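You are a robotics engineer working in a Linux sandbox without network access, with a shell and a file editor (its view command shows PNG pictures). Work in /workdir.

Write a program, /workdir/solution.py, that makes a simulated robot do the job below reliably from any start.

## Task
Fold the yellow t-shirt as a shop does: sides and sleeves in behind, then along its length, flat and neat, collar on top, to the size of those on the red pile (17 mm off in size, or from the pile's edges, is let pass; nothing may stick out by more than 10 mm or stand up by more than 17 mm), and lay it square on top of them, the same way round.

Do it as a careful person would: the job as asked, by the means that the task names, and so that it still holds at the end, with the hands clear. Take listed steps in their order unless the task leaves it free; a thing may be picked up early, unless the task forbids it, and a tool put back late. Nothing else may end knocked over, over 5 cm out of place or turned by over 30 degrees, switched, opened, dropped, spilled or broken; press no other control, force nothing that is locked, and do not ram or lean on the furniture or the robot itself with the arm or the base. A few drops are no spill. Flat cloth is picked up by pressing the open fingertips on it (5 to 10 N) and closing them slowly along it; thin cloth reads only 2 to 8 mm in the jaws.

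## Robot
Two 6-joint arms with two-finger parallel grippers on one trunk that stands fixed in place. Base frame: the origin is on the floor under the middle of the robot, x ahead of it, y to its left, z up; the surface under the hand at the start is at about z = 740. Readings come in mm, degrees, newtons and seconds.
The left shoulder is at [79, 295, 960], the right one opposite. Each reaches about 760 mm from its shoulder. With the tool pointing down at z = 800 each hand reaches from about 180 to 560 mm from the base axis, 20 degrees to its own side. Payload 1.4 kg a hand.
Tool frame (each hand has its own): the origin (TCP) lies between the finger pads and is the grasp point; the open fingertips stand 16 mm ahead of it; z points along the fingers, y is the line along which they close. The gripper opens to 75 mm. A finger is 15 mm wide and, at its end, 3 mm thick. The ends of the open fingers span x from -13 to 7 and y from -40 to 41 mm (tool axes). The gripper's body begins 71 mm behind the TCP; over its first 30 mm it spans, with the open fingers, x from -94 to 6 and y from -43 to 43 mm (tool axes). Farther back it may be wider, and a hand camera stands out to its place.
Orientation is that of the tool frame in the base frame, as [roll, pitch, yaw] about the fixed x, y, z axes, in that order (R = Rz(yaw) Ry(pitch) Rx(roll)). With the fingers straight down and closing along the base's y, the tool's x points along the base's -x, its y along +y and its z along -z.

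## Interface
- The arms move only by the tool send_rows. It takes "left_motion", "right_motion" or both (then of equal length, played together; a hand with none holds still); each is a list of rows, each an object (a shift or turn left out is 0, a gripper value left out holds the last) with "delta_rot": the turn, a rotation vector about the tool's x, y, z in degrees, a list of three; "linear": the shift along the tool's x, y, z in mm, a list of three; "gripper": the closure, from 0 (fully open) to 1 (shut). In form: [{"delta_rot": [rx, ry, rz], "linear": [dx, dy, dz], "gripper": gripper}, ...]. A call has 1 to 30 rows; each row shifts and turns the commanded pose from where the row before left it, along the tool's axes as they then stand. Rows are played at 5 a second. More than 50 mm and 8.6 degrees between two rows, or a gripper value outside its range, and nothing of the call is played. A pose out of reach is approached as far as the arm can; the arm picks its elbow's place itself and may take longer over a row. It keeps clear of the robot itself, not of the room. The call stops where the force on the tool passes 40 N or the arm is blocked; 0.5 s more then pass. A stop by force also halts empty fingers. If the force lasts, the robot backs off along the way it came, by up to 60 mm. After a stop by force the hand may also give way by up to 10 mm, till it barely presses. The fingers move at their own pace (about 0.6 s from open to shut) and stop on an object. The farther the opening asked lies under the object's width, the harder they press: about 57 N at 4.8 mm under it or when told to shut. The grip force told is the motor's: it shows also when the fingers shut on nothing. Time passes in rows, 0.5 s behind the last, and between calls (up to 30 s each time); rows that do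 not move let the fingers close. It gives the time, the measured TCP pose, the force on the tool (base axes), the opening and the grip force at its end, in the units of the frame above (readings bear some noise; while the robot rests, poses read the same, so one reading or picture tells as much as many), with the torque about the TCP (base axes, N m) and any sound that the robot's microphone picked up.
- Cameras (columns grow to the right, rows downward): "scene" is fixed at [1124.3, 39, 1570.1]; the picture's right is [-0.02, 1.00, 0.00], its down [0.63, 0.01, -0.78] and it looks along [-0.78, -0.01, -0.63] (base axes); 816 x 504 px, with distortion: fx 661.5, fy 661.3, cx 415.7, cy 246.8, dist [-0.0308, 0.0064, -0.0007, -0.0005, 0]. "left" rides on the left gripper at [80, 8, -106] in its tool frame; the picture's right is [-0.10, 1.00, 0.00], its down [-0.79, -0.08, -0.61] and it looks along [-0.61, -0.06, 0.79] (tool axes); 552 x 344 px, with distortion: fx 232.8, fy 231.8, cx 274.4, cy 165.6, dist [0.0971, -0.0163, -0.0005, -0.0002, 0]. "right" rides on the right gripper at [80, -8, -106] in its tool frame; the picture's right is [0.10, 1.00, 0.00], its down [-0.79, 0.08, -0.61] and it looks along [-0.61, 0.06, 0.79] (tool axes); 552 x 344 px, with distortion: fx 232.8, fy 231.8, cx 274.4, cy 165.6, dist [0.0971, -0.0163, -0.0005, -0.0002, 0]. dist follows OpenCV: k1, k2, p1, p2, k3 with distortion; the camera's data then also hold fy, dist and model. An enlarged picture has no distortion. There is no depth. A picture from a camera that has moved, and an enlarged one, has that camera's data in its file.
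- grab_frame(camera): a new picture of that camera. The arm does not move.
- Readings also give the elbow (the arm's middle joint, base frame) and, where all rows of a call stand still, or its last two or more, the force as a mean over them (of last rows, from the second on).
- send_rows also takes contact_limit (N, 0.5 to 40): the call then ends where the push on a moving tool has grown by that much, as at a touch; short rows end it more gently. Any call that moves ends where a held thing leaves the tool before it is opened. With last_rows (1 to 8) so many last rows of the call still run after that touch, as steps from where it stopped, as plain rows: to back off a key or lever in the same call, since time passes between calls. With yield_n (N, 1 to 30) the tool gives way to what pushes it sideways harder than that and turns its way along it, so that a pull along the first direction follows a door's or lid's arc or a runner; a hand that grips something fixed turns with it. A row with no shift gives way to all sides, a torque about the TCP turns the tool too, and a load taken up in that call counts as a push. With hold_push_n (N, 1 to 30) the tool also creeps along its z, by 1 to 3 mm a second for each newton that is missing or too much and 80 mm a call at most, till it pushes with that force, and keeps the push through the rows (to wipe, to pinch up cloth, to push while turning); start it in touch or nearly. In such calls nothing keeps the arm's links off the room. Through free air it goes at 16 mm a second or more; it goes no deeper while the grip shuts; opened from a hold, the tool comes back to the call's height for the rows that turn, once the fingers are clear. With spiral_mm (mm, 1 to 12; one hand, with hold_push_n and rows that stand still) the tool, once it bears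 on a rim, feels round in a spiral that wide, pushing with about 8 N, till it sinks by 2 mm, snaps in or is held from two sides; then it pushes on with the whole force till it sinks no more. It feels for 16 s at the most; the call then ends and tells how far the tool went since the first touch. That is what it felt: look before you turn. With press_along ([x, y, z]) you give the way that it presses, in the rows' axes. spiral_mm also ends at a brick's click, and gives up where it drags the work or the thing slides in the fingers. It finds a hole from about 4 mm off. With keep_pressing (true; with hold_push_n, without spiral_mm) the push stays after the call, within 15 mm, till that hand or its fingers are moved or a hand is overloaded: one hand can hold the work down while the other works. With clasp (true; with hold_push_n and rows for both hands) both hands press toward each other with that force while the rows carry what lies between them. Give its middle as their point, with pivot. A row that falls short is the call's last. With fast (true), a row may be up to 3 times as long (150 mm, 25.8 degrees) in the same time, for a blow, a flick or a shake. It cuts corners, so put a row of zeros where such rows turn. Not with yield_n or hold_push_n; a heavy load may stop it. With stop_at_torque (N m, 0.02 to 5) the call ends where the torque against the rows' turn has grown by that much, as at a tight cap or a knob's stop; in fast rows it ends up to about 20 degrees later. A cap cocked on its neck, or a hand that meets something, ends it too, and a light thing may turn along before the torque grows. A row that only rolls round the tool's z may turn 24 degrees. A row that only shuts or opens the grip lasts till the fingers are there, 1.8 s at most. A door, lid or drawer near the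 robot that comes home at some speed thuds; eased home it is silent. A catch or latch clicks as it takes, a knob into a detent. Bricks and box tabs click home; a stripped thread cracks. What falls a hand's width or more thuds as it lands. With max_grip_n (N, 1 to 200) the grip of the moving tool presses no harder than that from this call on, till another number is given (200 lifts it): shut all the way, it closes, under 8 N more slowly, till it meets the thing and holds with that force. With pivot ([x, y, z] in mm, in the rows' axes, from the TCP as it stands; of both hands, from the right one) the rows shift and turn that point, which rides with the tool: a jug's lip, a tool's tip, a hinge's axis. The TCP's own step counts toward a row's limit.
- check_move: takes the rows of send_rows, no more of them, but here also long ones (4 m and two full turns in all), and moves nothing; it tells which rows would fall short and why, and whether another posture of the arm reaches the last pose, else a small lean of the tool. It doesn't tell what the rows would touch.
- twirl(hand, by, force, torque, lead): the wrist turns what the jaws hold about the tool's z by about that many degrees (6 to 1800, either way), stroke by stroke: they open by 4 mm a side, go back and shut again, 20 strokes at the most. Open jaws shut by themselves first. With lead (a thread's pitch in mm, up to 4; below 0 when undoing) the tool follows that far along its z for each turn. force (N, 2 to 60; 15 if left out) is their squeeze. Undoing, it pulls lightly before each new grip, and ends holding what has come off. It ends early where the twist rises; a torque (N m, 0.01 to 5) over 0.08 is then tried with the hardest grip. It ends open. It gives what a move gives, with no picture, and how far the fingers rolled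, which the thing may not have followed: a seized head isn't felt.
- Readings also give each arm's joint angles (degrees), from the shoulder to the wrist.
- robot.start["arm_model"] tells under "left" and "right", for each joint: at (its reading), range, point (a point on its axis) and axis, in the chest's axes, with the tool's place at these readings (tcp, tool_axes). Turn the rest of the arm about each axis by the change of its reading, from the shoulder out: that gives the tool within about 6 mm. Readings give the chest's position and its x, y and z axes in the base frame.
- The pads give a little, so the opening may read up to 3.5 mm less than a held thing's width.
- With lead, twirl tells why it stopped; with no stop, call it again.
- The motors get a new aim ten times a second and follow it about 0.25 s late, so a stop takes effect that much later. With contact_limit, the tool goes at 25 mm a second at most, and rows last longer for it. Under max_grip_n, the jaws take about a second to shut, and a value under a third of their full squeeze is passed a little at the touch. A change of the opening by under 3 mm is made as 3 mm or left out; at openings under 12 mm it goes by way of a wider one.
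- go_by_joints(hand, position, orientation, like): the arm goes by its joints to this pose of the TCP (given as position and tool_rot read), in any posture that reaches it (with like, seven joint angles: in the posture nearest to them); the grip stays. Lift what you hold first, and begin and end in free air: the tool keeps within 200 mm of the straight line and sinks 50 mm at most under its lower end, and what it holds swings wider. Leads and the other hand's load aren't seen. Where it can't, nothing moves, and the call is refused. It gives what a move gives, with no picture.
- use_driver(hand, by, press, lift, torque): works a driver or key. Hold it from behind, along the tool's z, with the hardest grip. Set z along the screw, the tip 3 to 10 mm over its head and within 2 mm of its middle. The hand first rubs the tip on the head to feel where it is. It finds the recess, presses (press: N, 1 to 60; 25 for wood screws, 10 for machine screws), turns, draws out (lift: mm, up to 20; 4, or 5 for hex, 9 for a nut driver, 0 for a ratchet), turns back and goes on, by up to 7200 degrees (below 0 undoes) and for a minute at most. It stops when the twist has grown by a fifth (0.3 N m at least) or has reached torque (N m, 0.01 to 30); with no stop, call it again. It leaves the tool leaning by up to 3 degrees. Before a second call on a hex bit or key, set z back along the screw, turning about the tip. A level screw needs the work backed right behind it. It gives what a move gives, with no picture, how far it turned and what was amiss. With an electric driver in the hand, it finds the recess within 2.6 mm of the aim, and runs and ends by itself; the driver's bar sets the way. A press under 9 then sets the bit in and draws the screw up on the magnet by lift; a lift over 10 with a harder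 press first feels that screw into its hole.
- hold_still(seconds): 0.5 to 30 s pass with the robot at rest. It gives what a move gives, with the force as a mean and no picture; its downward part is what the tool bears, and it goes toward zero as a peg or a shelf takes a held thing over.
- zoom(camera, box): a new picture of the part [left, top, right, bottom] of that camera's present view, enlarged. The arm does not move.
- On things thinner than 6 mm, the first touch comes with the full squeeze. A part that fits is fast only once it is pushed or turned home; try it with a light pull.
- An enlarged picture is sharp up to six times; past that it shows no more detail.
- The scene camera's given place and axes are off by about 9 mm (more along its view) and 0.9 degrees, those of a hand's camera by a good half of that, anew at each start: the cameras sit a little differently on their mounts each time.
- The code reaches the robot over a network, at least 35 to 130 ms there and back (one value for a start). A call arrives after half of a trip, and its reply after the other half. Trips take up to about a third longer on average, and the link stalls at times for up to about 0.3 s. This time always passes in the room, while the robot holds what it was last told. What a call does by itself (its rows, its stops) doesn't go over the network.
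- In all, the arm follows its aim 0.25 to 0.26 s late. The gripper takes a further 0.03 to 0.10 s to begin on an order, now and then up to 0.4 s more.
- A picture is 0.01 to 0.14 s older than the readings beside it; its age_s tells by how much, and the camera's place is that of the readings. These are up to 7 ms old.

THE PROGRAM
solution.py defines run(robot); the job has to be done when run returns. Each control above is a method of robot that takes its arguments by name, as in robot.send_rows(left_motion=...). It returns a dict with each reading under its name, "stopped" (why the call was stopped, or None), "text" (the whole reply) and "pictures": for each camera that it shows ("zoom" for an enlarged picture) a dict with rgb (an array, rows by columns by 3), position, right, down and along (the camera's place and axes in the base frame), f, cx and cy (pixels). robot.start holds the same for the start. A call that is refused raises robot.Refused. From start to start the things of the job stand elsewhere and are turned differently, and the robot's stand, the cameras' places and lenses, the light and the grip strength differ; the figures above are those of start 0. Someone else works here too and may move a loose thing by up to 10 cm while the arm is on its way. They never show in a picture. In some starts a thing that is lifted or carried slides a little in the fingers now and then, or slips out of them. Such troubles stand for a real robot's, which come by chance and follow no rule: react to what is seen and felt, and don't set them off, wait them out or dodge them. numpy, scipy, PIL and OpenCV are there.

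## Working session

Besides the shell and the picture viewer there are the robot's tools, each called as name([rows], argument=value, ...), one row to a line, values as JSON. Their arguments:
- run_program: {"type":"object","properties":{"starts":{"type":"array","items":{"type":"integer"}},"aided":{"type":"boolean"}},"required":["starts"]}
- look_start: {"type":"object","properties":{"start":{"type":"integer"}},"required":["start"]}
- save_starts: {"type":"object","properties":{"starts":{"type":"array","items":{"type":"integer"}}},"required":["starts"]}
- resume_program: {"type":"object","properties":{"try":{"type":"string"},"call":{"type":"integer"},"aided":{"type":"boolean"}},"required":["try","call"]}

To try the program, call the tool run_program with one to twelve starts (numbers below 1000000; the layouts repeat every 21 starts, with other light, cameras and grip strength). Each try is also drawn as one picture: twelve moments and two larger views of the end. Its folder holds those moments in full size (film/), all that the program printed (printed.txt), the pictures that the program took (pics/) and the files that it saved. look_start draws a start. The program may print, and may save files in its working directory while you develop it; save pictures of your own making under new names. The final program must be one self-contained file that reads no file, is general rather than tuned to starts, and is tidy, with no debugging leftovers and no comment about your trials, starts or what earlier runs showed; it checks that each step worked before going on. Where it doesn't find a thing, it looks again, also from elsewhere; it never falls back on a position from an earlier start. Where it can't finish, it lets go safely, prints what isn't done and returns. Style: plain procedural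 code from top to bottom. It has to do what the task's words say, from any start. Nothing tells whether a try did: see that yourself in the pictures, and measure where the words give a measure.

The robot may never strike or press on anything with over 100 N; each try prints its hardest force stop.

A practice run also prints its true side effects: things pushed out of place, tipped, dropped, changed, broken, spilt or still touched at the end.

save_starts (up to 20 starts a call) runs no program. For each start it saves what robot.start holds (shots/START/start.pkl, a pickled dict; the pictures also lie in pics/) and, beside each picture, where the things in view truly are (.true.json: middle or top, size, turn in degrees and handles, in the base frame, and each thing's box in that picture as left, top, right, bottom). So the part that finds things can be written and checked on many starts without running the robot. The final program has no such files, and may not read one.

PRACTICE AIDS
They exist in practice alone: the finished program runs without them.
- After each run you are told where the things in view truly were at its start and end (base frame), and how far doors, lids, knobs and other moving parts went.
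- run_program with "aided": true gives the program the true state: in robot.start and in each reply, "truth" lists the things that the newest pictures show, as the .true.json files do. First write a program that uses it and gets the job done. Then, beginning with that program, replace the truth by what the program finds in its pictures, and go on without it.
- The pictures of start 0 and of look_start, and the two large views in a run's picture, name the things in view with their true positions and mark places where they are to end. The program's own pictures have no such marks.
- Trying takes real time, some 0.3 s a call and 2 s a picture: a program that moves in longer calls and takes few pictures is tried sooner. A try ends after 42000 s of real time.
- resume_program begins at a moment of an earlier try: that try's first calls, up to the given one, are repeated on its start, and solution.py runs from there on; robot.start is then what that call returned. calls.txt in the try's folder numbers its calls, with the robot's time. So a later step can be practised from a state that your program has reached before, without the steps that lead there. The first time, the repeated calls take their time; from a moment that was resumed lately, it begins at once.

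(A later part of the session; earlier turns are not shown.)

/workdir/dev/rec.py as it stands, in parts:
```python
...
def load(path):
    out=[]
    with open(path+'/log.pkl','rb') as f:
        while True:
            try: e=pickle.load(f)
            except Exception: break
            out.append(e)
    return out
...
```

```bash
cd /workdir/dev; cat dbg.py rec.py show.py t_scene.py build.py; cat t_feas.py
```

```text
"""Development helpers: top-down pictures and replay of logged runs."""
import sys; sys.path.insert(0,'/workdir/dev')
from lib import *
from rec import *
from sheet import sheet
np.set_printoptions(precision=1,suppress=True,linewidth=220)
def top_grid(centre,size,res):
    g=np.mgrid[size/2:-size/2:-res,size/2:-size/2:-res]
    return np.moveaxis(g,0,-1)+centre
def top_px(p,centre,size,res): return np.round(((size/2-(np.asarray(p)[...,:2]-centre))/res)[...,::-1]).astype(np.int32)
def top_view(bot,views,centre,size=800,res=1.5,z=None):
    P=at_height(top_grid(centre,size,res),z or bot.table_z+4).astype('f4'); acc=0; W=1e-12
    for v in views:
        C,A=camera_pose(bot,v); d=P-C
        ok=np.ones(v.rgb.shape[:2],'u1')
        if v.camera in HANDS and 'dist' in v.lens: ok[gripper_mask(v.camera)]=0
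        ok=np.pad(ok[1:-1,1:-1],1); known=cv2.morphologyEx(v.masks.max(2),cv2.MORPH_CLOSE,disk(4))>0
        w=np.minimum(cv2.distanceTransform(ok*known,cv2.DIST_L2,3)/10,1)**3+1e-6*ok
        w=seen_at(bot,v,w.astype('f4'),P)*(-d[...,2]/length(d))**16
        im=v.rgb.astype('f4')*np.exp([bot.casts[v.camera][0],0,bot.casts[v.camera][1]]).astype('f4')
        g=v.masks[...,0]>0
        if g.sum()>500: im*=160/np.median(im[...,1][g])
        acc=acc+seen_at(bot,v,im,P)*w[...,None]; W=W+w
    return np.clip(acc/W[...,None],0,255).astype('u1')
def things(robot,name): return [t for t in robot.truth if name in t['name']]
class Replay:
    """Answers calls from a log, in order."""
    Refused=RuntimeError
    def __init__(s,run):
        s.L=[e for e in load('/workdir/runs/'+run) if not e[1].startswith('note')]; s.i=0; s.start=s._get()
    def _get(s):
        d=dict(s.L[s.i][3]); s.i+=1; d['pictures']={c:dec(p) for c,p in d['pictures'].items()}
        if d.get('truth'): s.truth=d['truth']
        return d
    def note(s,*a,**k): pass
    def __getattr__(s,name):
        def call(**k):
            assert s.L[s.i][1]==name,(s.i,s.L[s.i][1],name)
            return s._get()
        return call
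def slim(bot):
    return {k:v for k,v in vars(bot).items() if k in('errors','arms','scene_errors','table','table_z','pile','mounts','casts','fingertips')}|{'lenses':{h:{k:v for k,v in l.items() if k!='rgb'} for h,l in bot.lenses.items()}}
def pack(views): return [{k:(cv2.imencode('.png',x,[cv2.IMWRITE_PNG_COMPRESSION,1])[1] if k=='rgb' else x) for k,x in vars(v).items() if k!='masks'} for v in views]
def unpack(k):
    bot=SimpleNamespace(**k['bot']); views=[]
    for d in k['views']:
        v=SimpleNamespace(**d); v.rgb=cv2.imdecode(v.rgb,1); v.masks=colour_masks(v.rgb,bot.casts[v.camera]); views.append(v)
    return bot,views
def notes(run,name): return [(e[0],e[2]) for e in load('/workdir/runs/'+run) if e[1]=='note:'+name]
def start_no():
    import os; return int(os.getcwd().split('start')[-1].split('_')[0])
def keep(robot,bot,name,shirt,**k):
    robot.note('look',what=name,bot=slim(bot),views=[{a:b for a,b in vars(v).items() if a not in('masks','rgb')} for v in shirt.views],outline=shirt.outline,truth=robot.truth,**k)
    y=things(robot,'yellow')
    print('LOOK',name,'area',len(shirt.points)*4,y[0] if y else None,flush=True)
def looks(run):
    """(name,bot,views,note) for each kept look; pictures are matched by camera place."""
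    L=load('/workdir/runs/'+run); pics={}; out=[]
    for n,name,k,d in L:
        for c,p in d.get('pictures',{}).items(): pics[c,tuple(np.array(p['position'],float))]=p
        if name=='note:look':
            bot=SimpleNamespace(**k['bot']); views=[]
            for x in k['views']:
                v=SimpleNamespace(**x); v.rgb=dec(pics.get((v.camera,tuple(v.told[0]))))['rgb']; v.masks=colour_masks(v.rgb,bot.casts[v.camera]); views.append(v)
            out.append((k['what'],bot,views,dict(k,n=n)))
    return out
def resumed(robot,run,what):
    """The bot as it was kept in an earlier run, with a known aim."""
    k=[e[2] for e in load('/workdir/runs/'+run) if e[1]=='note:look' and (e[2]['what']==what or e[0]==what)][-1]
    bot=SimpleNamespace(**k['bot'],robot=robot,reply=robot.start,views=[None]*50,aim_lost=set(HANDS),lookouts={h:lookouts(h) for h in HANDS})
    if 'left_position' not in bot.reply: bot.reply=robot.hold_still(seconds=0.5)
    bot.aim={h:read_joints(bot.reply,h) for h in HANDS}; regain_aim(bot)
    return bot,k
def variant():
    import os
    for i in range(100):
        try: os.mkdir(f'/tmp/variant/{i}'); return i
        except FileExistsError: pass
def guarded(f):
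    def run(robot):
        import traceback
        try: f(Rec(robot))
        except Exception: traceback.print_exc(file=sys.stdout)
        print('cpu',time.process_time(),time.strftime('%H:%M:%S')); print(' '*3000)
    return run
def close_up(bot,hand,tag=''):
    bot.robot.grab_frame(camera=hand)
"""Development wrapper: logs calls and keeps pictures with the readings beside them."""
import time, pickle, cv2, numpy as np, os
class Rec:
    def __init__(s,robot,verbose=True):
        s._r=robot; s.start=robot.start; s.Refused=robot.Refused; s.n=0; s.t0=time.time(); s.last=robot.start; s.verbose=verbose
        s.truth=robot.start.get('truth')
        s.f=open('log.pkl','wb'); s._keep('start',{},robot.start)
        print('wall start',time.strftime('%H:%M:%S'))
    def _keep(s,name,k,r):
        d={a:b for a,b in r.items() if a!='pictures'}
        d['pictures']={c:dict(p,rgb=cv2.imencode('.png',p['rgb'],[cv2.IMWRITE_PNG_COMPRESSION,1])[1]) for c,p in r.get('pictures',{}).items()}
        pickle.dump((s.n,name,k,d),s.f); s.f.flush()
    def note(s,name,**k):
        pickle.dump((s.n,'note:'+name,k,{}),s.f); s.f.flush()
    def __getattr__(s,name):
        def call(**k):
            t=time.time(); s.n+=1
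            r=getattr(s._r,name)(**k)
            s._keep(name,k,r)
            if r.get('truth'): s.truth=r['truth']
            if 'time_s' in r:
                s.last=r
                if s.verbose:
                    ex=[f'{a}: {b}' for a,b in r.items() if 'reach' in a or 'sound' in a or 'heard' in a]
                    print(f"  #{s.n} {name} t={r['time_s']} real={time.time()-t:.0f}/{time.time()-s.t0:.0f}",*[f"{h[0].upper()} {r[h+'_position']} F{r[h+'_force']} w{r[h+'_gripper_width']}" for h in('left','right')],r['stopped'] or '',*ex,flush=True)
            return r
        return call
def load(path):
    out=[]
    with open(path+'/log.pkl','rb') as f:
        while True:
            try: e=pickle.load(f)
            except Exception: break
            out.append(e)
    return out
def dec(p): return dict(p,rgb=cv2.imdecode(p['rgb'],1)) if p['rgb'].ndim<3 else p
"""show.py run [starts] : top-down pictures of all kept looks"""
from dbg import *
import glob,os
def draw(name,bot,views,k,size=760,res=2.0,centre=None):
    o=k['outline']; c=(o.max(0)+o.min(0))/2 if centre is None else centre
    im=top_view(bot,[v for v in views if v.camera!='scene'] ,c,size,res).copy()
    for t in k.get('truth') or []:
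        if 'yellow' in t['name'] and 'own_corners' in t:
            for p,col in zip(t['own_corners']+[t['neck']],[(0,0,255),(0,200,255),(255,0,0),(255,0,255),(255,255,255)]):
                cv2.circle(im,tuple(top_px(np.array(p),c,size,res).tolist()),3,col,1,cv2.LINE_AA)
    for line in k.get('lines',[]): cv2.polylines(im,[top_px(np.array(line),c,size,res)],False,(0,0,0),1,cv2.LINE_AA)
    for p in k.get('marks',[]): cv2.drawMarker(im,tuple(top_px(np.array(p),c,size,res).tolist()),(0,0,0),cv2.MARKER_CROSS,7)
    return im
if __name__=='__main__':
    ims=[];lab=[]; opt=dict(a.split('=') for a in sys.argv[2:] if '=' in a); S=[a for a in sys.argv[2:] if '=' not in a]
    runs=[r for a in sys.argv[1].split(',') for r in ([f'{a}_start{s}' for s in S] or sorted((os.path.basename(p) for p in glob.glob(f'/workdir/runs/{a}_*')),key=lambda r:int(r.split('start')[1].split('_')[0])))]
    for r in runs:
        for name,bot,views,k in eval('looks(r)[%s]'%opt.get('k',':')):
            ims.append(draw(name,bot,views,k,int(opt.get('size',700)),float(opt.get('res',2.2)))); lab.append(f"{r.split('start')[1]} #{k['n']} {name}")
    sheet(ims,'/workdir/view/a.png',int(opt.get('cols',6)),labels=lab)
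"""t_scene.py run a b [cols]: scene pictures cropped round the yellow, and hand pictures, between calls a and b"""
from dbg import *
ims=[];lab=[]
cols=int(sys.argv[1]); cams=sys.argv[2]
for spec in sys.argv[3:]:
    r,a,b=spec.split(':'); L=load('/workdir/runs/'+r.replace('_','_start')); cast=colour_cast(dec(L[0][3]['pictures']['scene'])['rgb']) if 'scene' in L[0][3].get('pictures',{}) else np.zeros(2); last=None
    for n,name,k,d in L:
        if 'left_gripper_width' in d and name!='grab_frame': last=d
        if int(a)<=n<=int(b) and name=='grab_frame':
            for c,p in d.get('pictures',{}).items():
                im=dec(p)['rgb']; held=min(last['left_gripper_width'],last['right_gripper_width'])<30
                if c=='scene' and 's' in cams:
                    m=colour_masks(im,cast)[...,1]; n_,l,st,ce=cv2.connectedComponentsWithStats(cv2.morphologyEx(m,cv2.MORPH_OPEN,disk(2)))
                    x,y=(ce[1+st[1:,4].argmax()] if n_>1 else (400,350)); x=int(np.clip(x-120,0,816-240)); y=int(np.clip(y-100,0,504-180))
                    ims.append(cv2.resize(im[y:y+180,x:x+240],(400,300),interpolation=cv2.INTER_CUBIC)); lab.append(f'{r} {n}')
                elif c in HANDS and 'h' in cams and held: ims.append(cv2.resize(im[:300,76:476],(400,300))); lab.append(f'{r} {n} {c}')
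sheet(ims,'/workdir/view/a.png',cols,labels=lab)
import glob,sys
src='\n\n'.join(open(f).read() for f in sorted(glob.glob('/workdir/dev/parts/p*.py')))
open('/workdir/dev/lib.py','w').write(src)
if len(sys.argv)>1: open('/workdir/solution.py','w').write(src+''.join('\n\n'+open(f).read() for f in sys.argv[1:] if f!='final'))
from dbg import *
import pickle
lay=pickle.load(open('/workdir/dev/layouts.pkl','rb'))
def fake(s):
    t=lay[s]['red'][0] if lay[s]['red'] else dict(centre=[720,-101],yaw=-45)
    return SimpleNamespace(arms=AS_TOLD,table=lay[s]['table'],table_z=740.,fold_back=True,pile=SimpleNamespace(pose=np.r_[t['centre'][:2],t['yaw']+90.],size=np.array([220.,184]),top=782.))
def blob(tips):
    p=np.zeros(MAP_SHAPE,'u1'); cv2.fillPoly(p,[np.round((np.array(tips)-MAP_ORIGIN)/CELL)[:,::-1].astype(np.int32)],1); return shape_of(p>0)
def show(n,m): print(f' {n}:',None if m is None else f'{getattr(m,"lay","")} c{getattr(m,"cost",0):.1f} s{m.strain:.1f}',end=';')
if __name__=='__main__':
  for s in map(int,sys.argv[1:]):
    bot=fake(s); t=time.time(); print(s,end=' ')
    m=plan_draw_out(bot,(np.array(lay[s]['yellow'][:2],float),0.)); show('draw',m)
    if not m: print(); continue
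    o=to_table(m.lay,[[15,0],[-200,90],[-480,0],[-200,-90]]); m=plan_by_ends(bot,blob(o),o[[0,2]]); show('ends',m)
    if not m: print(); continue
    o=to_table(m.lay,np.array([[0,255],[0,-255],[-300,-125]])*[1,m.side])
    for face in (True,False):
      for bot.fold_back in (True,False):
        h=plan_by_side(bot,blob(o),o[[2,1]],1,face); show(f'\n     side up={face} back={bot.fold_back}',h)
        if h and face==(h.side==1):
            pose=h.pose; print(' pose',pose,end='')
            for sg in ([h.side] if h.folds else [1,-1]):
                show('sl',plan_pull(bot,[(to_table(pose,CUFF_GRIP*[1,sg]),pose[2]+90)],[to_table(pose,[-143,-17*sg])]))
            show('len',plan_pull(bot,[(to_table(pose,[-416,0]),pose[2])],[to_table(pose,[-40,0])]))
            show('len2',plan_pull(bot,[(to_table(pose,[-416,y]),pose[2]) for y in(68,-68)],[to_table(pose,[-40,y]) for y in (68,-68)]))
            show('carry',plan_onto_pile(bot,np.r_[to_table(pose,[-222,0]),pose[2]],True,np.r_[to_table(bot.pile.pose,[-110,0]),bot.pile.pose[2]]))
    print('  t',round(time.time()-t),flush=True)
```

View /workdir/start0/pics/000_scene.png

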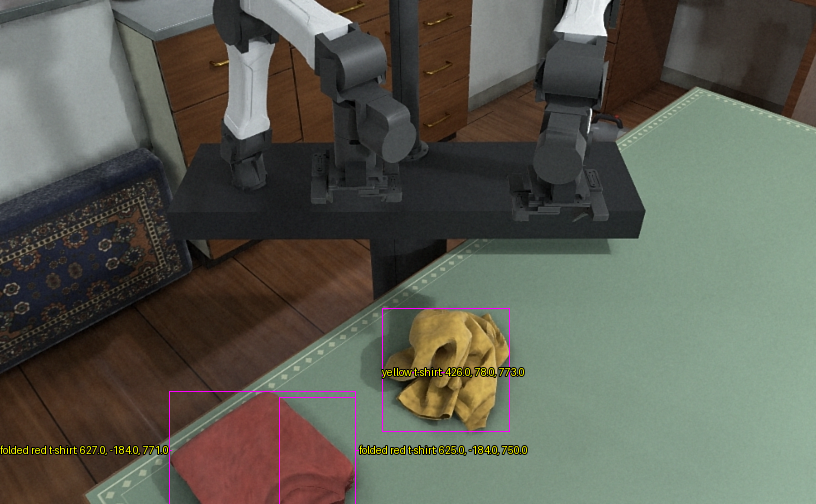

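```bash
cd /workdir; dev/py dev/show.py 010 12 15 7 cols=8 size=660 res=2.8; ls runs/010_start12 runs/010_start12/film; cat shots/1/*.true.json | head -80
```

```text
runs/010_start12:
calls.txt
film
film.png
log.pkl
pics
printed.txt
solution.py

runs/010_start12/film:
00_0s.png
01_30s.png
02_61s.png
03_82s.png
04_109s.png
05_133s.png
06_175s.png
07_210s.png
08_231s.png
09_246s.png
10_268s.png
11_278s.pngcat: 'shots/1/*.true.json': No such file or directory
```

View /workdir/view/a.png

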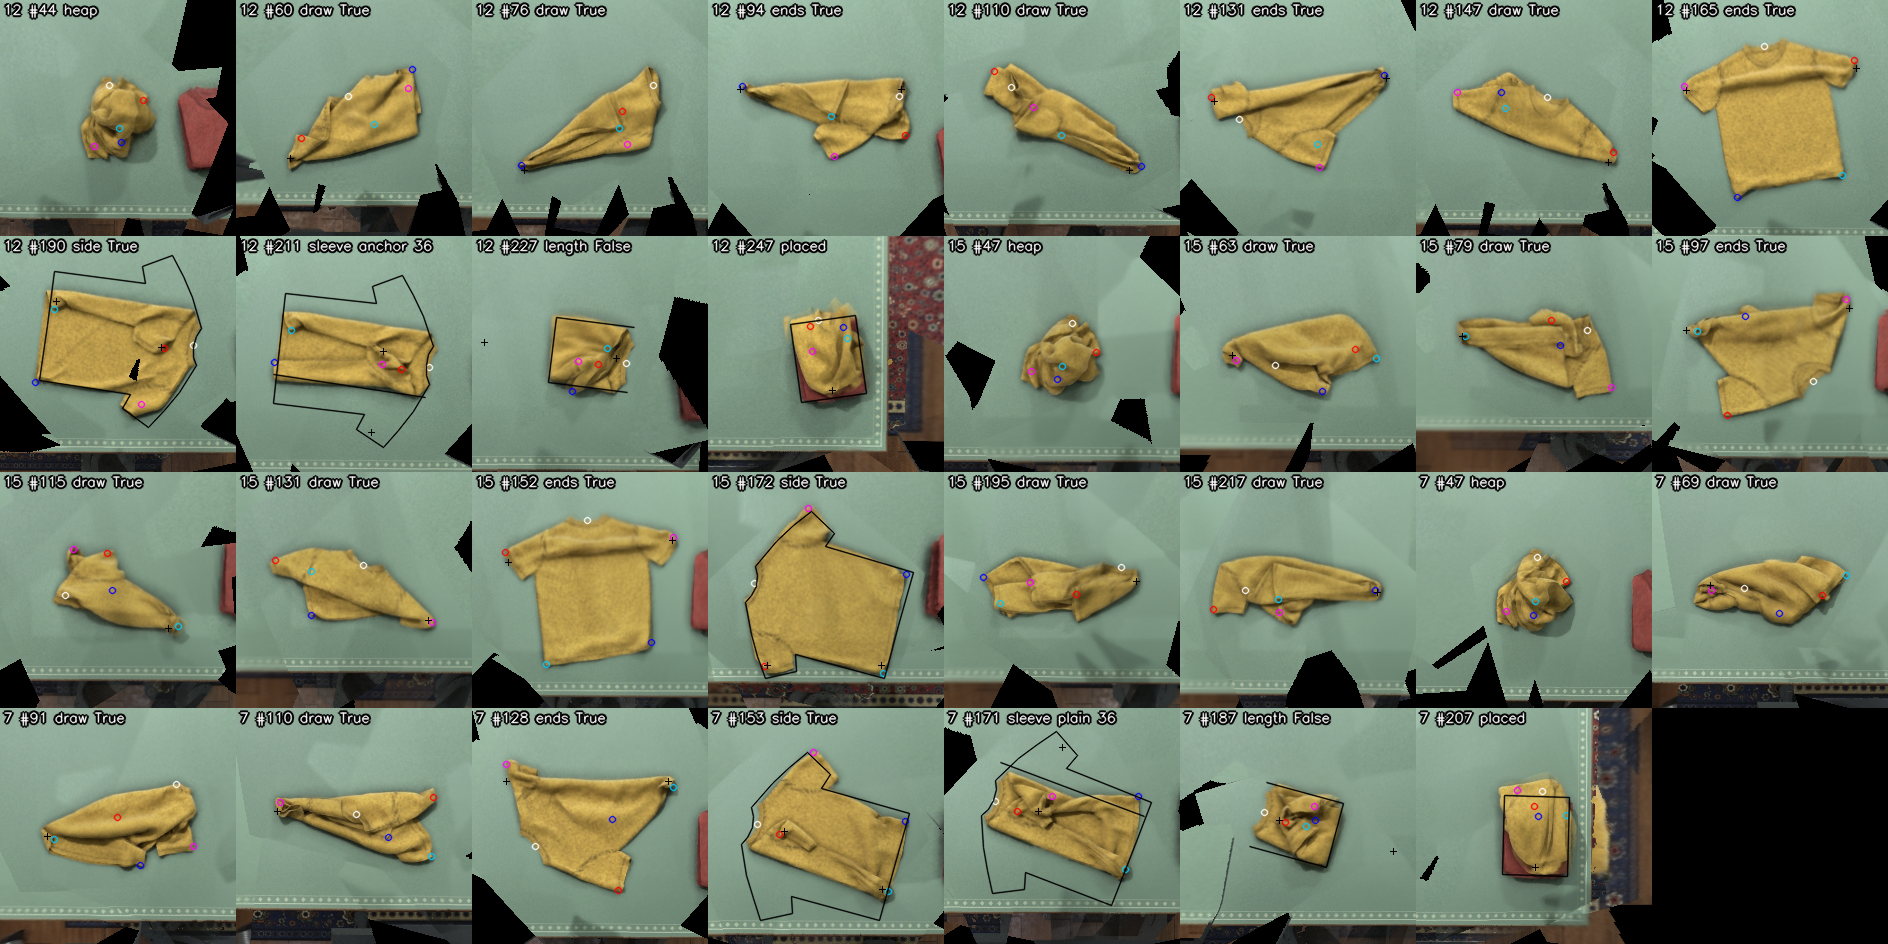

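```bash
cd /workdir; ls shots/1 shots/1/pics; cat shots/1/pics/*scene.true.json; grep -v '^  #' runs/010_start12/printed.txt | cut -c1-330 | head -90
```

```text
shots/1:
pics
start.pkl

shots/1/pics:
000_left.json
000_left.png
000_left.true.json
000_right.json
000_right.png
000_right.true.json
000_scene.json
000_scene.png
000_scene.true.json
{"time_s": 0.0, "things": [{"name": "yellow t-shirt", "centre": [508.0, -76.0, 773.0], "corners": [[512.0, -186.0, 748.0], [627.0, -104.0, 742.0], [458.0, 42.0, 746.0], [408.0, -40.0, 741.0]], "top_z": 857.0, "own_corners": [[446.0, -58.0, 741.0], [480.0, -75.0, 741.0], [513.0, -173.0, 741.0], [475.0, 11.0, 741.0]], "lies_open": 0.22, "neck": [599.0, -112.0, 741.0], "box": [348, 359, 551, 508]}, {"name": "folded red t-shirt", "centre": [493.0, -376.0, 771.0], "size": [189.0, 229.0, 21.0], "yaw": -109.0, "tilt": 0, "foot_top_z": [761.0, 782.0], "box": [32, 385, 264, 507]}, {"name": "folded red t-shirt", "centre": [491.0, -370.0, 750.0], "size": [189.0, 229.0, 21.0], "yaw": -112.0, "tilt": 0, "foot_top_z": [738.0, 762.0], "box": [225, 410, 276, 507]}]}wall start 20:51:59
namespace(back=True, cuff='anchor', small=False, collar_over=False, across=0)
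PILE namespace(pose=array([ 461.3, -400.5,    7.8]), size=array([219.2, 185. ]), top=np.float64(781.3352734952314)) [{'name': 'folded red t-shirt', 'centre': [466.0, -403.0, 771.0], 'size': [189.0, 229.0, 21.0], 'yaw': -81.0, 'tilt': 0, 'foot_top_z': [761.0, 782.0]}, {'name': 'folded red t-shirt', 'centre': [466.0, -394.0, 750.0
LOOK heap area 31688 {'name': 'yellow t-shirt', 'centre': [482.0, -128.0, 772.0], 'corners': [[543.0, -219.0, 748.0], [597.0, -89.0, 742.0], [377.0, -53.0, 746.0], [378.0, -149.0, 741.0]], 'top_z': 857.0, 'own_corners': [[419.0, -145.0, 741.0], [457.0, -141.0, 741.0], [537.0, -208.0, 741.0], [408.0, -70.0, 741.0]], 'lies_open': 
MOVE draw strain 0.7 cost 0.09632783003855754 [340. 280. 120.] {'right': (array([ 575.8, -152.6,  741.8]), array([340. , 280. , 751.4]))}
  got right [-4.   0.8 -1. ]
  laid right [-2.9 -0.9  5.2]
  carried True
LOOK draw True area 57308 {'name': 'yellow t-shirt', 'centre': [440.0, 89.0, 752.0], 'corners': [[411.0, -77.0, 751.0], [588.0, -61.0, 746.0], [403.0, 262.0, 742.0], [311.0, 280.0, 754.0]], 'top_z': 786.0, 'own_corners': [[588.0, -61.0, 746.0], [433.0, 43.0, 745.0], [396.0, 249.0, 742.0], [534.0, -51.0, 741.0]], 'lies_open': 0.3
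LINE 434.91272318815965
MOVE draw strain 0.7 cost 0.15842702591949023 [340. 280. 120.] {'right': (array([573.9, -46.6, 741.9]), array([340. , 280. , 751.5]))}
  got right [-5.4  0.3 -0.8]
  laid right [5.3 2.2 0.5]
  carried True
LOOK draw True area 49740 {'name': 'yellow t-shirt', 'centre': [472.0, 44.0, 753.0], 'corners': [[529.0, -105.0, 763.0], [624.0, -80.0, 755.0], [356.0, 294.0, 757.0], [343.0, 281.0, 750.0]], 'top_z': 776.0, 'own_corners': [[354.0, 286.0, 765.0], [458.0, 13.0, 770.0], [505.0, 3.0, 748.0], [413.0, -9.0, 741.0]], 'lies_open': 0.35,
LINE 456.8018334416189
MOVE ends strain 1.3 cost 0.6974614557793773 [660.  20.   0.] {'left': (array([357.5, 271.4, 740.8]), array([660. , 245.4, 751.6])), 'right': (array([610. , -71.4, 742.9]), array([ 660. , -205.4,  751.6]))}
  got left [ 3.8 -5.7  2.1]
  got right [-5.4  2.8 -0.9]
  laid left [ 0.6 -7.   6. ]
  laid right [-1.9  6.6  0.7]
  carried True
LOOK ends True area 60888 {'name': 'yellow t-shirt', 'centre': [614.0, -30.0, 750.0], 'corners': [[529.0, -214.0, 753.0], [674.0, -216.0, 753.0], [669.0, 241.0, 748.0], [640.0, 229.0, 744.0]], 'top_z': 776.0, 'own_corners': [[668.0, 240.0, 758.0], [585.0, -8.0, 768.0], [531.0, -215.0, 745.0], [472.0, -16.0, 741.0]], 'lies_open':
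MATCH top 0.27 cov 0.80 hem 0.62
MOVE draw strain 0.8 cost 0.16916283468138596 [ 360. -160.  240.] {'left': (array([660.4, 224.6, 743.6]), array([ 360. , -160. ,  751.6]))}
  got left [-4.2 -2.5  0.6]
  laid left [8.  4.7 4.2]
  carried True
LOOK draw True area 52448 {'name': 'yellow t-shirt', 'centre': [508.0, 54.0, 753.0], 'corners': [[403.0, -184.0, 748.0], [657.0, 175.0, 747.0], [574.0, 249.0, 749.0], [355.0, -179.0, 743.0]], 'top_z': 789.0, 'own_corners': [[372.0, -191.0, 750.0], [457.0, 33.0, 741.0], [637.0, 218.0, 749.0], [536.0, 109.0, 780.0]], 'lies_open': 
LINE 490.3976761898395
MOVE ends strain 1.6 cost 0.5646631180083541 [660.   60.    7.5] {'right': (array([ 375.3, -172. ,  740.8]), array([ 691.6, -180.1,  751.6])), 'left': (array([618.3, 212.2, 742.9]), array([628.4, 300.1, 751.6]))}
  got right [6.8 5.4 0.3]
  got left [-7.4 -2.9 -1.5]
  laid right [-1.   6.4  2.5]
  laid left [ 2.8 -9.4  4.5]
  carried True
LOOK ends True area 73012 {'name': 'yellow t-shirt', 'centre': [610.0, 80.0, 749.0], 'corners': [[443.0, -7.0, 742.0], [715.0, -170.0, 760.0], [648.0, 313.0, 748.0], [575.0, 292.0, 745.0]], 'top_z': 773.0, 'own_corners': [[700.0, -175.0, 747.0], [507.0, 13.0, 742.0], [638.0, 309.0, 748.0], [443.0, 6.0, 752.0]], 'lies_open': 0.49
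MATCH top 0.37 cov 0.71 hem 0.52
MOVE draw strain 0.7 cost 0.08840206200152921 [ 380. -140.  240.] {'left': (array([648.1, 292.3, 742.8]), array([ 380. , -140. ,  751.5]))}
  got left [-6.8 -3.2 -0.9]
  laid left [3.2 7.1 3.2]
  carried True
LOOK draw True area 56060 {'name': 'yellow t-shirt', 'centre': [508.0, 77.0, 752.0], 'corners': [[432.0, -148.0, 753.0], [571.0, 292.0, 745.0], [532.0, 289.0, 751.0], [377.0, -153.0, 748.0]], 'top_z': 779.0, 'own_corners': [[575.0, 157.0, 741.0], [530.0, 148.0, 764.0], [407.0, -156.0, 748.0], [575.0, 281.0, 748.0]], 'lies_open':
LINE 487.179496487886
MOVE ends strain 1.5 cost 0.534589510374173 [660.   60.    7.5] {'right': (array([ 392.2, -146. ,  740.7]), array([ 691.4, -178.5,  751.5])), 'left': (array([561.8, 274.1, 740.7]), array([628.6, 298.5, 751.5]))}
  got right [3.  6.5 1.7]
  got left [-4.5 -0.2 -0.5]
  laid right [-0.2  9.1  3.7]
  laid left [-0.8 -8.9  4.6]
  carried True
LOOK ends True area 138408 {'name': 'yellow t-shirt', 'centre': [574.0, 51.0, 745.0], 'corners': [[392.0, -139.0, 744.0], [712.0, -171.0, 750.0], [646.0, 299.0, 752.0], [327.0, 156.0, 753.0]], 'top_z': 766.0, 'own_corners': [[328.0, 156.0, 742.0], [392.0, -139.0, 744.0], [712.0, -171.0, 750.0], [639.0, 304.0, 746.0]], 'lies_open
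MATCH top 0.57 cov 1.00 hem 0.82
 tips 1 [None, array([328.7, 156. ])]
 tips -1 [array([ 710. , -175.3]), array([ 390. , -137.4])]
MOVE side strain 2.7 cost 7.271747281046607 [700.   40.    7.5] {'right': (array([ 702.3, -159. ,  744. ]), array([501.3, -88.2, 755.5])), 'left': (array([ 401.2, -123.3,  742.8]), array([628.5, 205.9, 755.5]))}
  got right [-5.6  1.5 -4.1]
  got left [-1.4  5.8 -2. ]
  laid right [ 4.8 -2.5  6.4]
  laid left [ 2.1 -0.6  2. ]
  carried True
LOOK side True area 115308 {'name': 'yellow t-shirt', 'centre': [507.0, 23.0, 745.0], 'corners': [[598.0, -181.0, 746.0], [653.0, 235.0, 753.0], [402.0, 264.0, 744.0], [334.0, -92.0, 745.0]], 'top_z': 769.0, 'own_corners': [[402.0, 264.0, 744.0], [608.0, 211.0, 746.0], [497.0, -97.0, 754.0], [340.0, -33.0, 741.0]], 'lies_open': 
FLAT [ 509.3 -182.3  263.7] 0.7604510925924454 planned [ 501.  -194.4  -97.9] folds True
EDGE (array([ 0. , 93.4]), array([-429.7,  110.3]))
CUFF 1.8042471338356718
MOVE sleeve strain 0.4 cost None  {'right': (array([321.9, -13.8, 740.7]), array([549. , -48.1, 755.5]))}
  got right [ 7.3 -4.3  1.7]
  laid right [2.4 2.3 4.4]
  carried True
LOOK sleeve anchor 36 area 78220 {'name': 'yellow t-shirt', 'centre': [536.0, 21.0, 748.0], 'corners': [[596.0, -181.0, 746.0], [653.0, 234.0, 753.0], [466.0, 259.0, 752.0], [448.0, -175.0, 742.0]], 'top_z': 778.0, 'own_corners': [[519.0, 257.0, 748.0], [608.0, 210.0, 746.0], [499.0, -98.0, 751.0], [512.0, -43.0, 756.0]], 'lies_
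STRIP [540.8  28.2 263.2] [430.5 183.6]
MOVE length strain 0.4 cost None  {'left': (array([564.4, 225.1, 740.7]), array([ 520.1, -145.2,  759.5]))}
  got left [-3.2 -9.1 -0.6]
  laid left [-0.9  3.2  5.7]
  carried True
LOOK length False area 39764 {'name': 'yellow t-shirt', 'centre': [530.0, -54.0, 756.0], 'corners': [[597.0, -177.0, 747.0], [631.0, 26.0, 764.0], [463.0, 42.0, 763.0], [449.0, -171.0, 742.0]], 'top_z': 814.0, 'own_corners': [[425.0, -22.0, 750.0], [547.0, -121.0, 749.0], [501.0, -94.0, 749.0], [511.0, -39.0, 755.0]], 'lies_open
PACK [529.2 -69.3 259.4] [218.6 189.6]
MOVE carry strain 0.8 cost 0.8714160425487046  {'right': (array([548.2,  32.2, 742.8]), array([ 374.8, -412.3,  795.3]))}
  got right [-3.4 -4.2  0.3]
  laid right [ 7.5 -1.9  1.1]
  carried True
LOOK placed area 36064 {'name': 'yellow t-shirt', 'centre': [483.0, -395.0, 803.0], 'corners': [[423.0, -488.0, 788.0], [597.0, -425.0, 820.0], [561.0, -293.0, 786.0], [380.0, -367.0, 798.0]], 'top_z': 839.0, 'own_corners': [[550.0, -443.0, 787.0], [518.0, -453.0, 783.0], [552.0, -349.0, 800.0], [484.0, -357.0, 804.0]], 'lies_op
PLACED [16.1 -1.2] 6.331467759075353 [223.4 176.5] [{'name': 'folded red t-shirt', 'centre': [466.0, -403.0, 771.0], 'size': [189.0, 229.0, 21.0], 'yaw': -81.0, 'tilt': 0, 'foot_top_z': [761.0, 782.0]}, {'name': 'folded red t-shirt', 'centre': [466.0, -394.0, 750.0], 'size': [189.0, 229.0, 21.0], 'yaw': -84.0, 'tilt': 0, 'foot_t
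cpu 22.376976044 22:00:43
                                                                                                                                                                                                                                                                                                                                          
```

```bash
cd /workdir; grep '^  #' runs/010_start12/printed.txt | cut -c1-60 | awk '{print $1,$2,$3,$4}' | tr '\n' ';' | cut -c1-4500; echo; dev/py dev/show.py 010 12 k=7:10 cols=3 size=520 res=0.8
```

```text
#1 send_rows t=1.9 real=5/5;#4 send_rows t=3.6 real=4/13;#7 send_rows t=5.2 real=4/20;#10 send_rows t=6.7 real=4/27;#13 send_rows t=9.1 real=8/38;#16 send_rows t=11.4 real=6/46;#19 send_rows t=13.0 real=3/52;#22 send_rows t=14.5 real=4/59;#25 send_rows t=16.8 real=6/68;#28 send_rows t=19.3 real=8/80;#31 send_rows t=22.1 real=10/94;#35 send_rows t=26.2 real=12/114;#38 send_rows t=30.4 real=13/130;#42 send_rows t=34.7 real=13/150;#45 send_rows t=39.0 real=14/167;#46 send_rows t=42.3 real=155/322;#48 send_rows t=45.0 real=118/443;#50 send_rows t=48.5 real=156/604;#53 send_rows t=50.4 real=59/678;#54 send_rows t=53.4 real=7/685;#58 send_rows t=57.6 real=8/698;#61 send_rows t=60.7 real=7/708;#62 send_rows t=63.4 real=50/758;#64 send_rows t=66.0 real=69/830;#66 send_rows t=69.5 real=119/952;#69 send_rows t=71.6 real=68/1028;#70 send_rows t=74.8 real=25/1053;#74 send_rows t=78.3 real=9/1068;#77 send_rows t=81.9 real=9/1081;#78 send_rows t=84.7 real=99/1179;#81 send_rows t=87.2 real=85/1273;#83 send_rows t=89.7 real=76/1353;#87 send_rows t=92.3 real=82/1446;#88 send_rows t=94.6 real=10/1457;#92 send_rows t=98.6 real=11/1472;#95 send_rows t=102.6 real=10/1484;#96 send_rows t=106.1 real=99/1584;#98 send_rows t=108.7 real=83/1669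;#100 send_rows t=112.2 real=103/1777;#103 send_rows t=114.5 real=71/1857;#104 send_rows t=116.7 real=6/1863;#108 send_rows t=121.0 real=11/1879;#111 send_rows t=125.2 real=10/1892;#112 send_rows t=128.0 real=80/1973;#115 send_rows t=130.5 real=85/2065;#117 send_rows t=132.9 real=77/2146;#121 send_rows t=134.9 real=36/2192;#122 send_rows t=137.3 real=6/2198;#126 send_rows t=141.5 real=10/2212;#129 send_rows t=143.3 real=4/2219;#132 send_rows t=147.3 real=10/2231;#133 send_rows t=150.1 real=61/2293;#135 send_rows t=152.5 real=76/2372;#137 send_rows t=156.0 real=112/2486;#140 send_rows t=157.9 real=52/2546;#141 send_rows t=161.2 real=8/2555;#145 send_rows t=163.0 real=4/2564;#148 send_rows t=167.4 real=11/2578;#149 send_rows t=170.1 real=87/2664;#152 send_rows t=172.4 real=70/2743;#154 send_rows t=174.9 real=71/2817;#158 send_rows t=177.3 real=41/2870;#159 send_rows t=179.7 real=6/2876;#163 send_rows t=183.7 real=9/2889;#166 send_rows t=187.9 real=10/2902;#171 send_rows t=191.7 real=9/2915;#172 send_rows t=194.7 real=61/2976;#175 send_rows t=198.6 real=94/3076;#177 send_rows t=202.4 real=92/3171;#179 send_rows t=204.7 real=59/3233;#183 send_rows t=207.0 real=45/3291;#184 send_rows t=210.0 real=8/3299;#188 send_rows t=213.4 real=8/3311;#191 send_rows t=217.6 real=10/3324;#196 send_rows t=220.1 real=6/3333;#197 send_rows t=222.7 real=62/3396;#199 send_rows t=224.3 real=51/3451;#201 send_rows t=225.8 real=41/3495;#204 send_rows t=227.5 real=45/3547;#205 send_rows t=230.6 real=12/3559;#209 send_rows t=234.6 real=12/3575;#212 send_rows t=238.2 real=11/3588;#213 send_rows t=241.4 real=72/3660;#215 send_rows t=243.7 real=56/3718;#217 send_rows t=245.7 real=50/3772;#220 send_rows t=247.8 real=43/3822;#221 send_rows t=250.9 real=13/3836;#225 send_rows t=255.2 real=10/3849;#228 send_rows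 t=257.8 real=6/3857;#229 send_rows t=260.8 real=45/3902;#231 send_rows t=263.2 real=43/3947;#233 send_rows t=265.7 real=36/3986;#235 send_rows t=267.5 real=36/4024;#237 send_rows t=269.1 real=38/4066;#240 send_rows t=270.8 real=33/4104;#241 send_rows t=274.0 real=7/4111;#245 send_rows t=277.4 real=7/4122;
```

View /workdir/view/a.png

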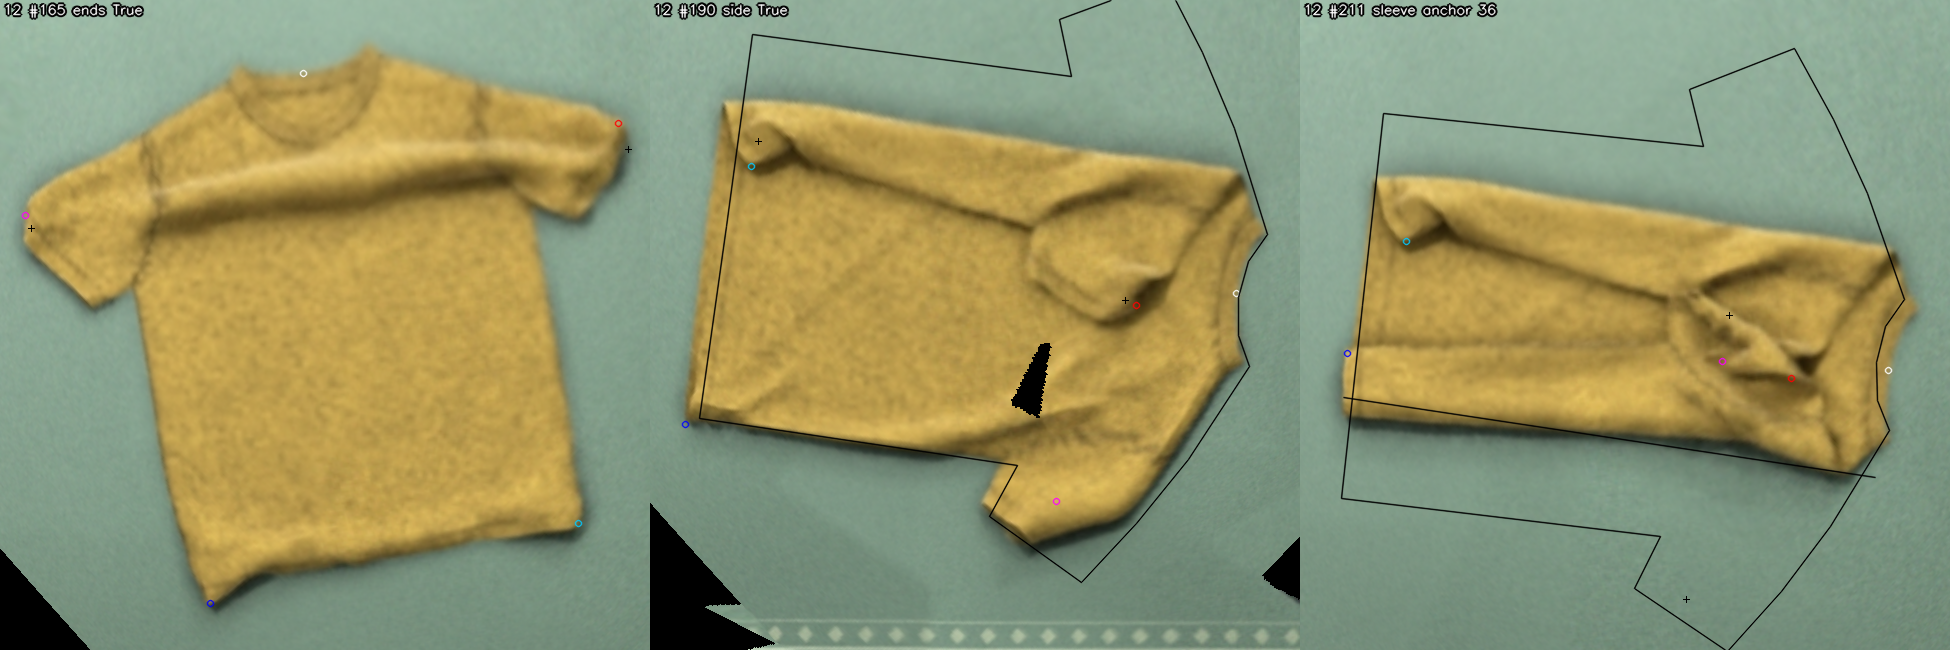

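```bash
cd /workdir; sed -n '186,193p' runs/010_start12/calls.txt | cut -c1-150; head -3 runs/008_start1/calls.txt | cut -c1-150; tail -3 runs/008_start1/calls.txt | cut -c1-150; head -5 runs/008_start1/printed.txt | cut -c1-200; cd dev; ./py - <<'E'
import pickle,numpy as np
np.set_printoptions(precision=0,suppress=True,linewidth=200)
lay=pickle.load(open('layouts.pkl','rb'))
for s in range(21): print(s,lay[s]['table'],lay[s]['yellow'][:2],[(r['centre'][:2],r['yaw']+90) for r in lay[s]['red'][:1]])
E
cat py; cat sheet.py; grep -h 'got ' /workdir/runs/010_*/printed.txt | head -0
```

```text
186 210.1 s grab_frame
187 210.2 s grab_frame
188 213.4 s send_rows
189 213.5 s grab_frame
190 213.6 s grab_frame
191 217.6 s send_rows
192 217.6 s grab_frame
193 217.7 s grab_frame
1 2.2 s send_rows
2 2.3 s grab_frame
3 2.4 s grab_frame
193 221.2 s send_rows
194 221.2 s grab_frame
195 221.3 s grab_frame
wall start 19:24:36
variant 0 dict_keys(['stopped', 'text', 'time_s', 'left_position', 'left_tool_rot', 'left_force', 'left_ft_torque', 'left_gripper_width', 'left_grip_force', 'left_joint angles', 'left_elbow', 'right_p
  #1 go_by_joints t=114.7 real=2/2 L [459.5, 179.1, 1221.1] F[-0.7, -0.2, 0.4] w74.9 R [474.1, -165.9, 1225.5] F[-1.0, -0.3, -2.4] w75.0 
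  #2 go_by_joints t=115.4 real=2/4 L [459.5, 179.1, 1221.1] F[-0.4, -1.1, -0.2] w74.9 R [474.1, -165.6, 1225.0] F[-1.4, 0.8, -2.2] w75.0 
  #3 send_rows t=118.5 real=7/11 L [331.5, 181.1, 1179.5] F[1.7, 0.1, 1.6] w74.9 R [251.2, -85.0, 1123.3] F[-1.8, 0.3, -2.6] w75.0 
0 [  45.  945.  957. -157.  765.] [426.0, 78.0] [([627.0, -184.0], 44.0)]
1 [  -0.  989. 1166. -205.  560.] [508.0, -76.0] [([493.0, -376.0], -19.0)]
2 [  -0.  988. 1310. -207.  414.] [394.0, 143.0] [([426.0, -261.0], -2.0)]
3 [ -45. 1038. 1372. -256.  362.] [465.0, -296.0] [([268.0, -499.0], -41.0)]
4 [  -0. 1041. 1268. -255.  461.] [561.0, 57.0] [([441.0, -298.0], 14.0)]
5 [   0.  989. 1014. -206.  714.] [461.0, -253.0] [([522.0, -508.0], 10.0)]
6 [  -0. 1043. 1267. -257.  463.] [535.0, 56.0] [([405.0, -262.0], 3.0)]
7 [  -0.  988. 1217. -206.  513.] [507.0, 12.0] [([459.0, -360.0], -2.0)]
8 [  -0. 1035. 1266. -255.  462.] [484.0, 98.0] [([506.0, -257.0], 19.0)]
9 [  -0.  988. 1164. -205.  561.] [505.0, -5.0] [([436.0, -361.0], 23.0)]
10 [  -0.  988. 1212. -206.  512.] [513.0, -39.0] [([399.0, -309.0], 14.0)]
11 [  45.  996. 1011. -209.  712.] [414.0, 140.0] []
12 [  -0.  989. 1166. -207.  560.] [482.0, -128.0] [([466.0, -403.0], 9.0)]
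13 [ -45. 1039. 1265. -258.  467.] [377.0, -372.0] [([116.0, -514.0], -56.0)]
14 [  45. 1091. 1200. -306.  515.] [329.0, 418.0] [([614.0, 161.0], 50.0)]
15 [  -0. 1041. 1317. -257.  411.] [546.0, 124.0] [([548.0, -281.0], -4.0)]
16 [  45. 1040. 1205. -256.  513.] [333.0, 381.0] [([543.0, 71.0], 34.0)]
17 [  45. 1045. 1158. -256.  567.] [367.0, 345.0] [([646.0, 93.0], 60.0)]
18 [  -0. 1041. 1064. -257.  661.] [433.0, -186.0] [([469.0, -453.0], 32.0)]
19 [ -45. 1040. 1279. -257.  463.] [371.0, -346.0] [([209.0, -594.0], -67.0)]
20 [   0. 1092. 1013. -306.  716.] [606.0, -170.0] [([469.0, -533.0], 9.0)]
#!/bin/sh
PYTHONPATH=$PYTHONPATH:/workdir/dev exec python3 "$@"
import cv2, numpy as np
def sheet(ims,path,cols=4,w=None,labels=None,rgb=True):
    w=w or ims[0].shape[1]; h=int(round(ims[0].shape[0]*w/ims[0].shape[1]))
    out=[]
    for i,im in enumerate(ims):
        if im.dtype==bool: im=im.astype(np.uint8)*255
        if im.ndim==2: im=cv2.cvtColor(im,cv2.COLOR_GRAY2RGB)
        im=cv2.resize(np.ascontiguousarray(im),(w,h),interpolation=cv2.INTER_AREA)
        if labels is not None:
            cv2.putText(im,str(labels[i]),(3,14),0,0.45,(0,0,0),3,cv2.LINE_AA); cv2.putText(im,str(labels[i]),(3,14),0,0.45,(255,255,255),1,cv2.LINE_AA)
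        out.append(im)
    cols=min(cols,len(out))
    while len(out)%cols: out.append(np.zeros_like(out[0]))
    im=np.vstack([np.hstack(out[i:i+cols]) for i in range(0,len(out),cols)])
    cv2.imwrite(path,im[...,::-1] if rgb else im)
```

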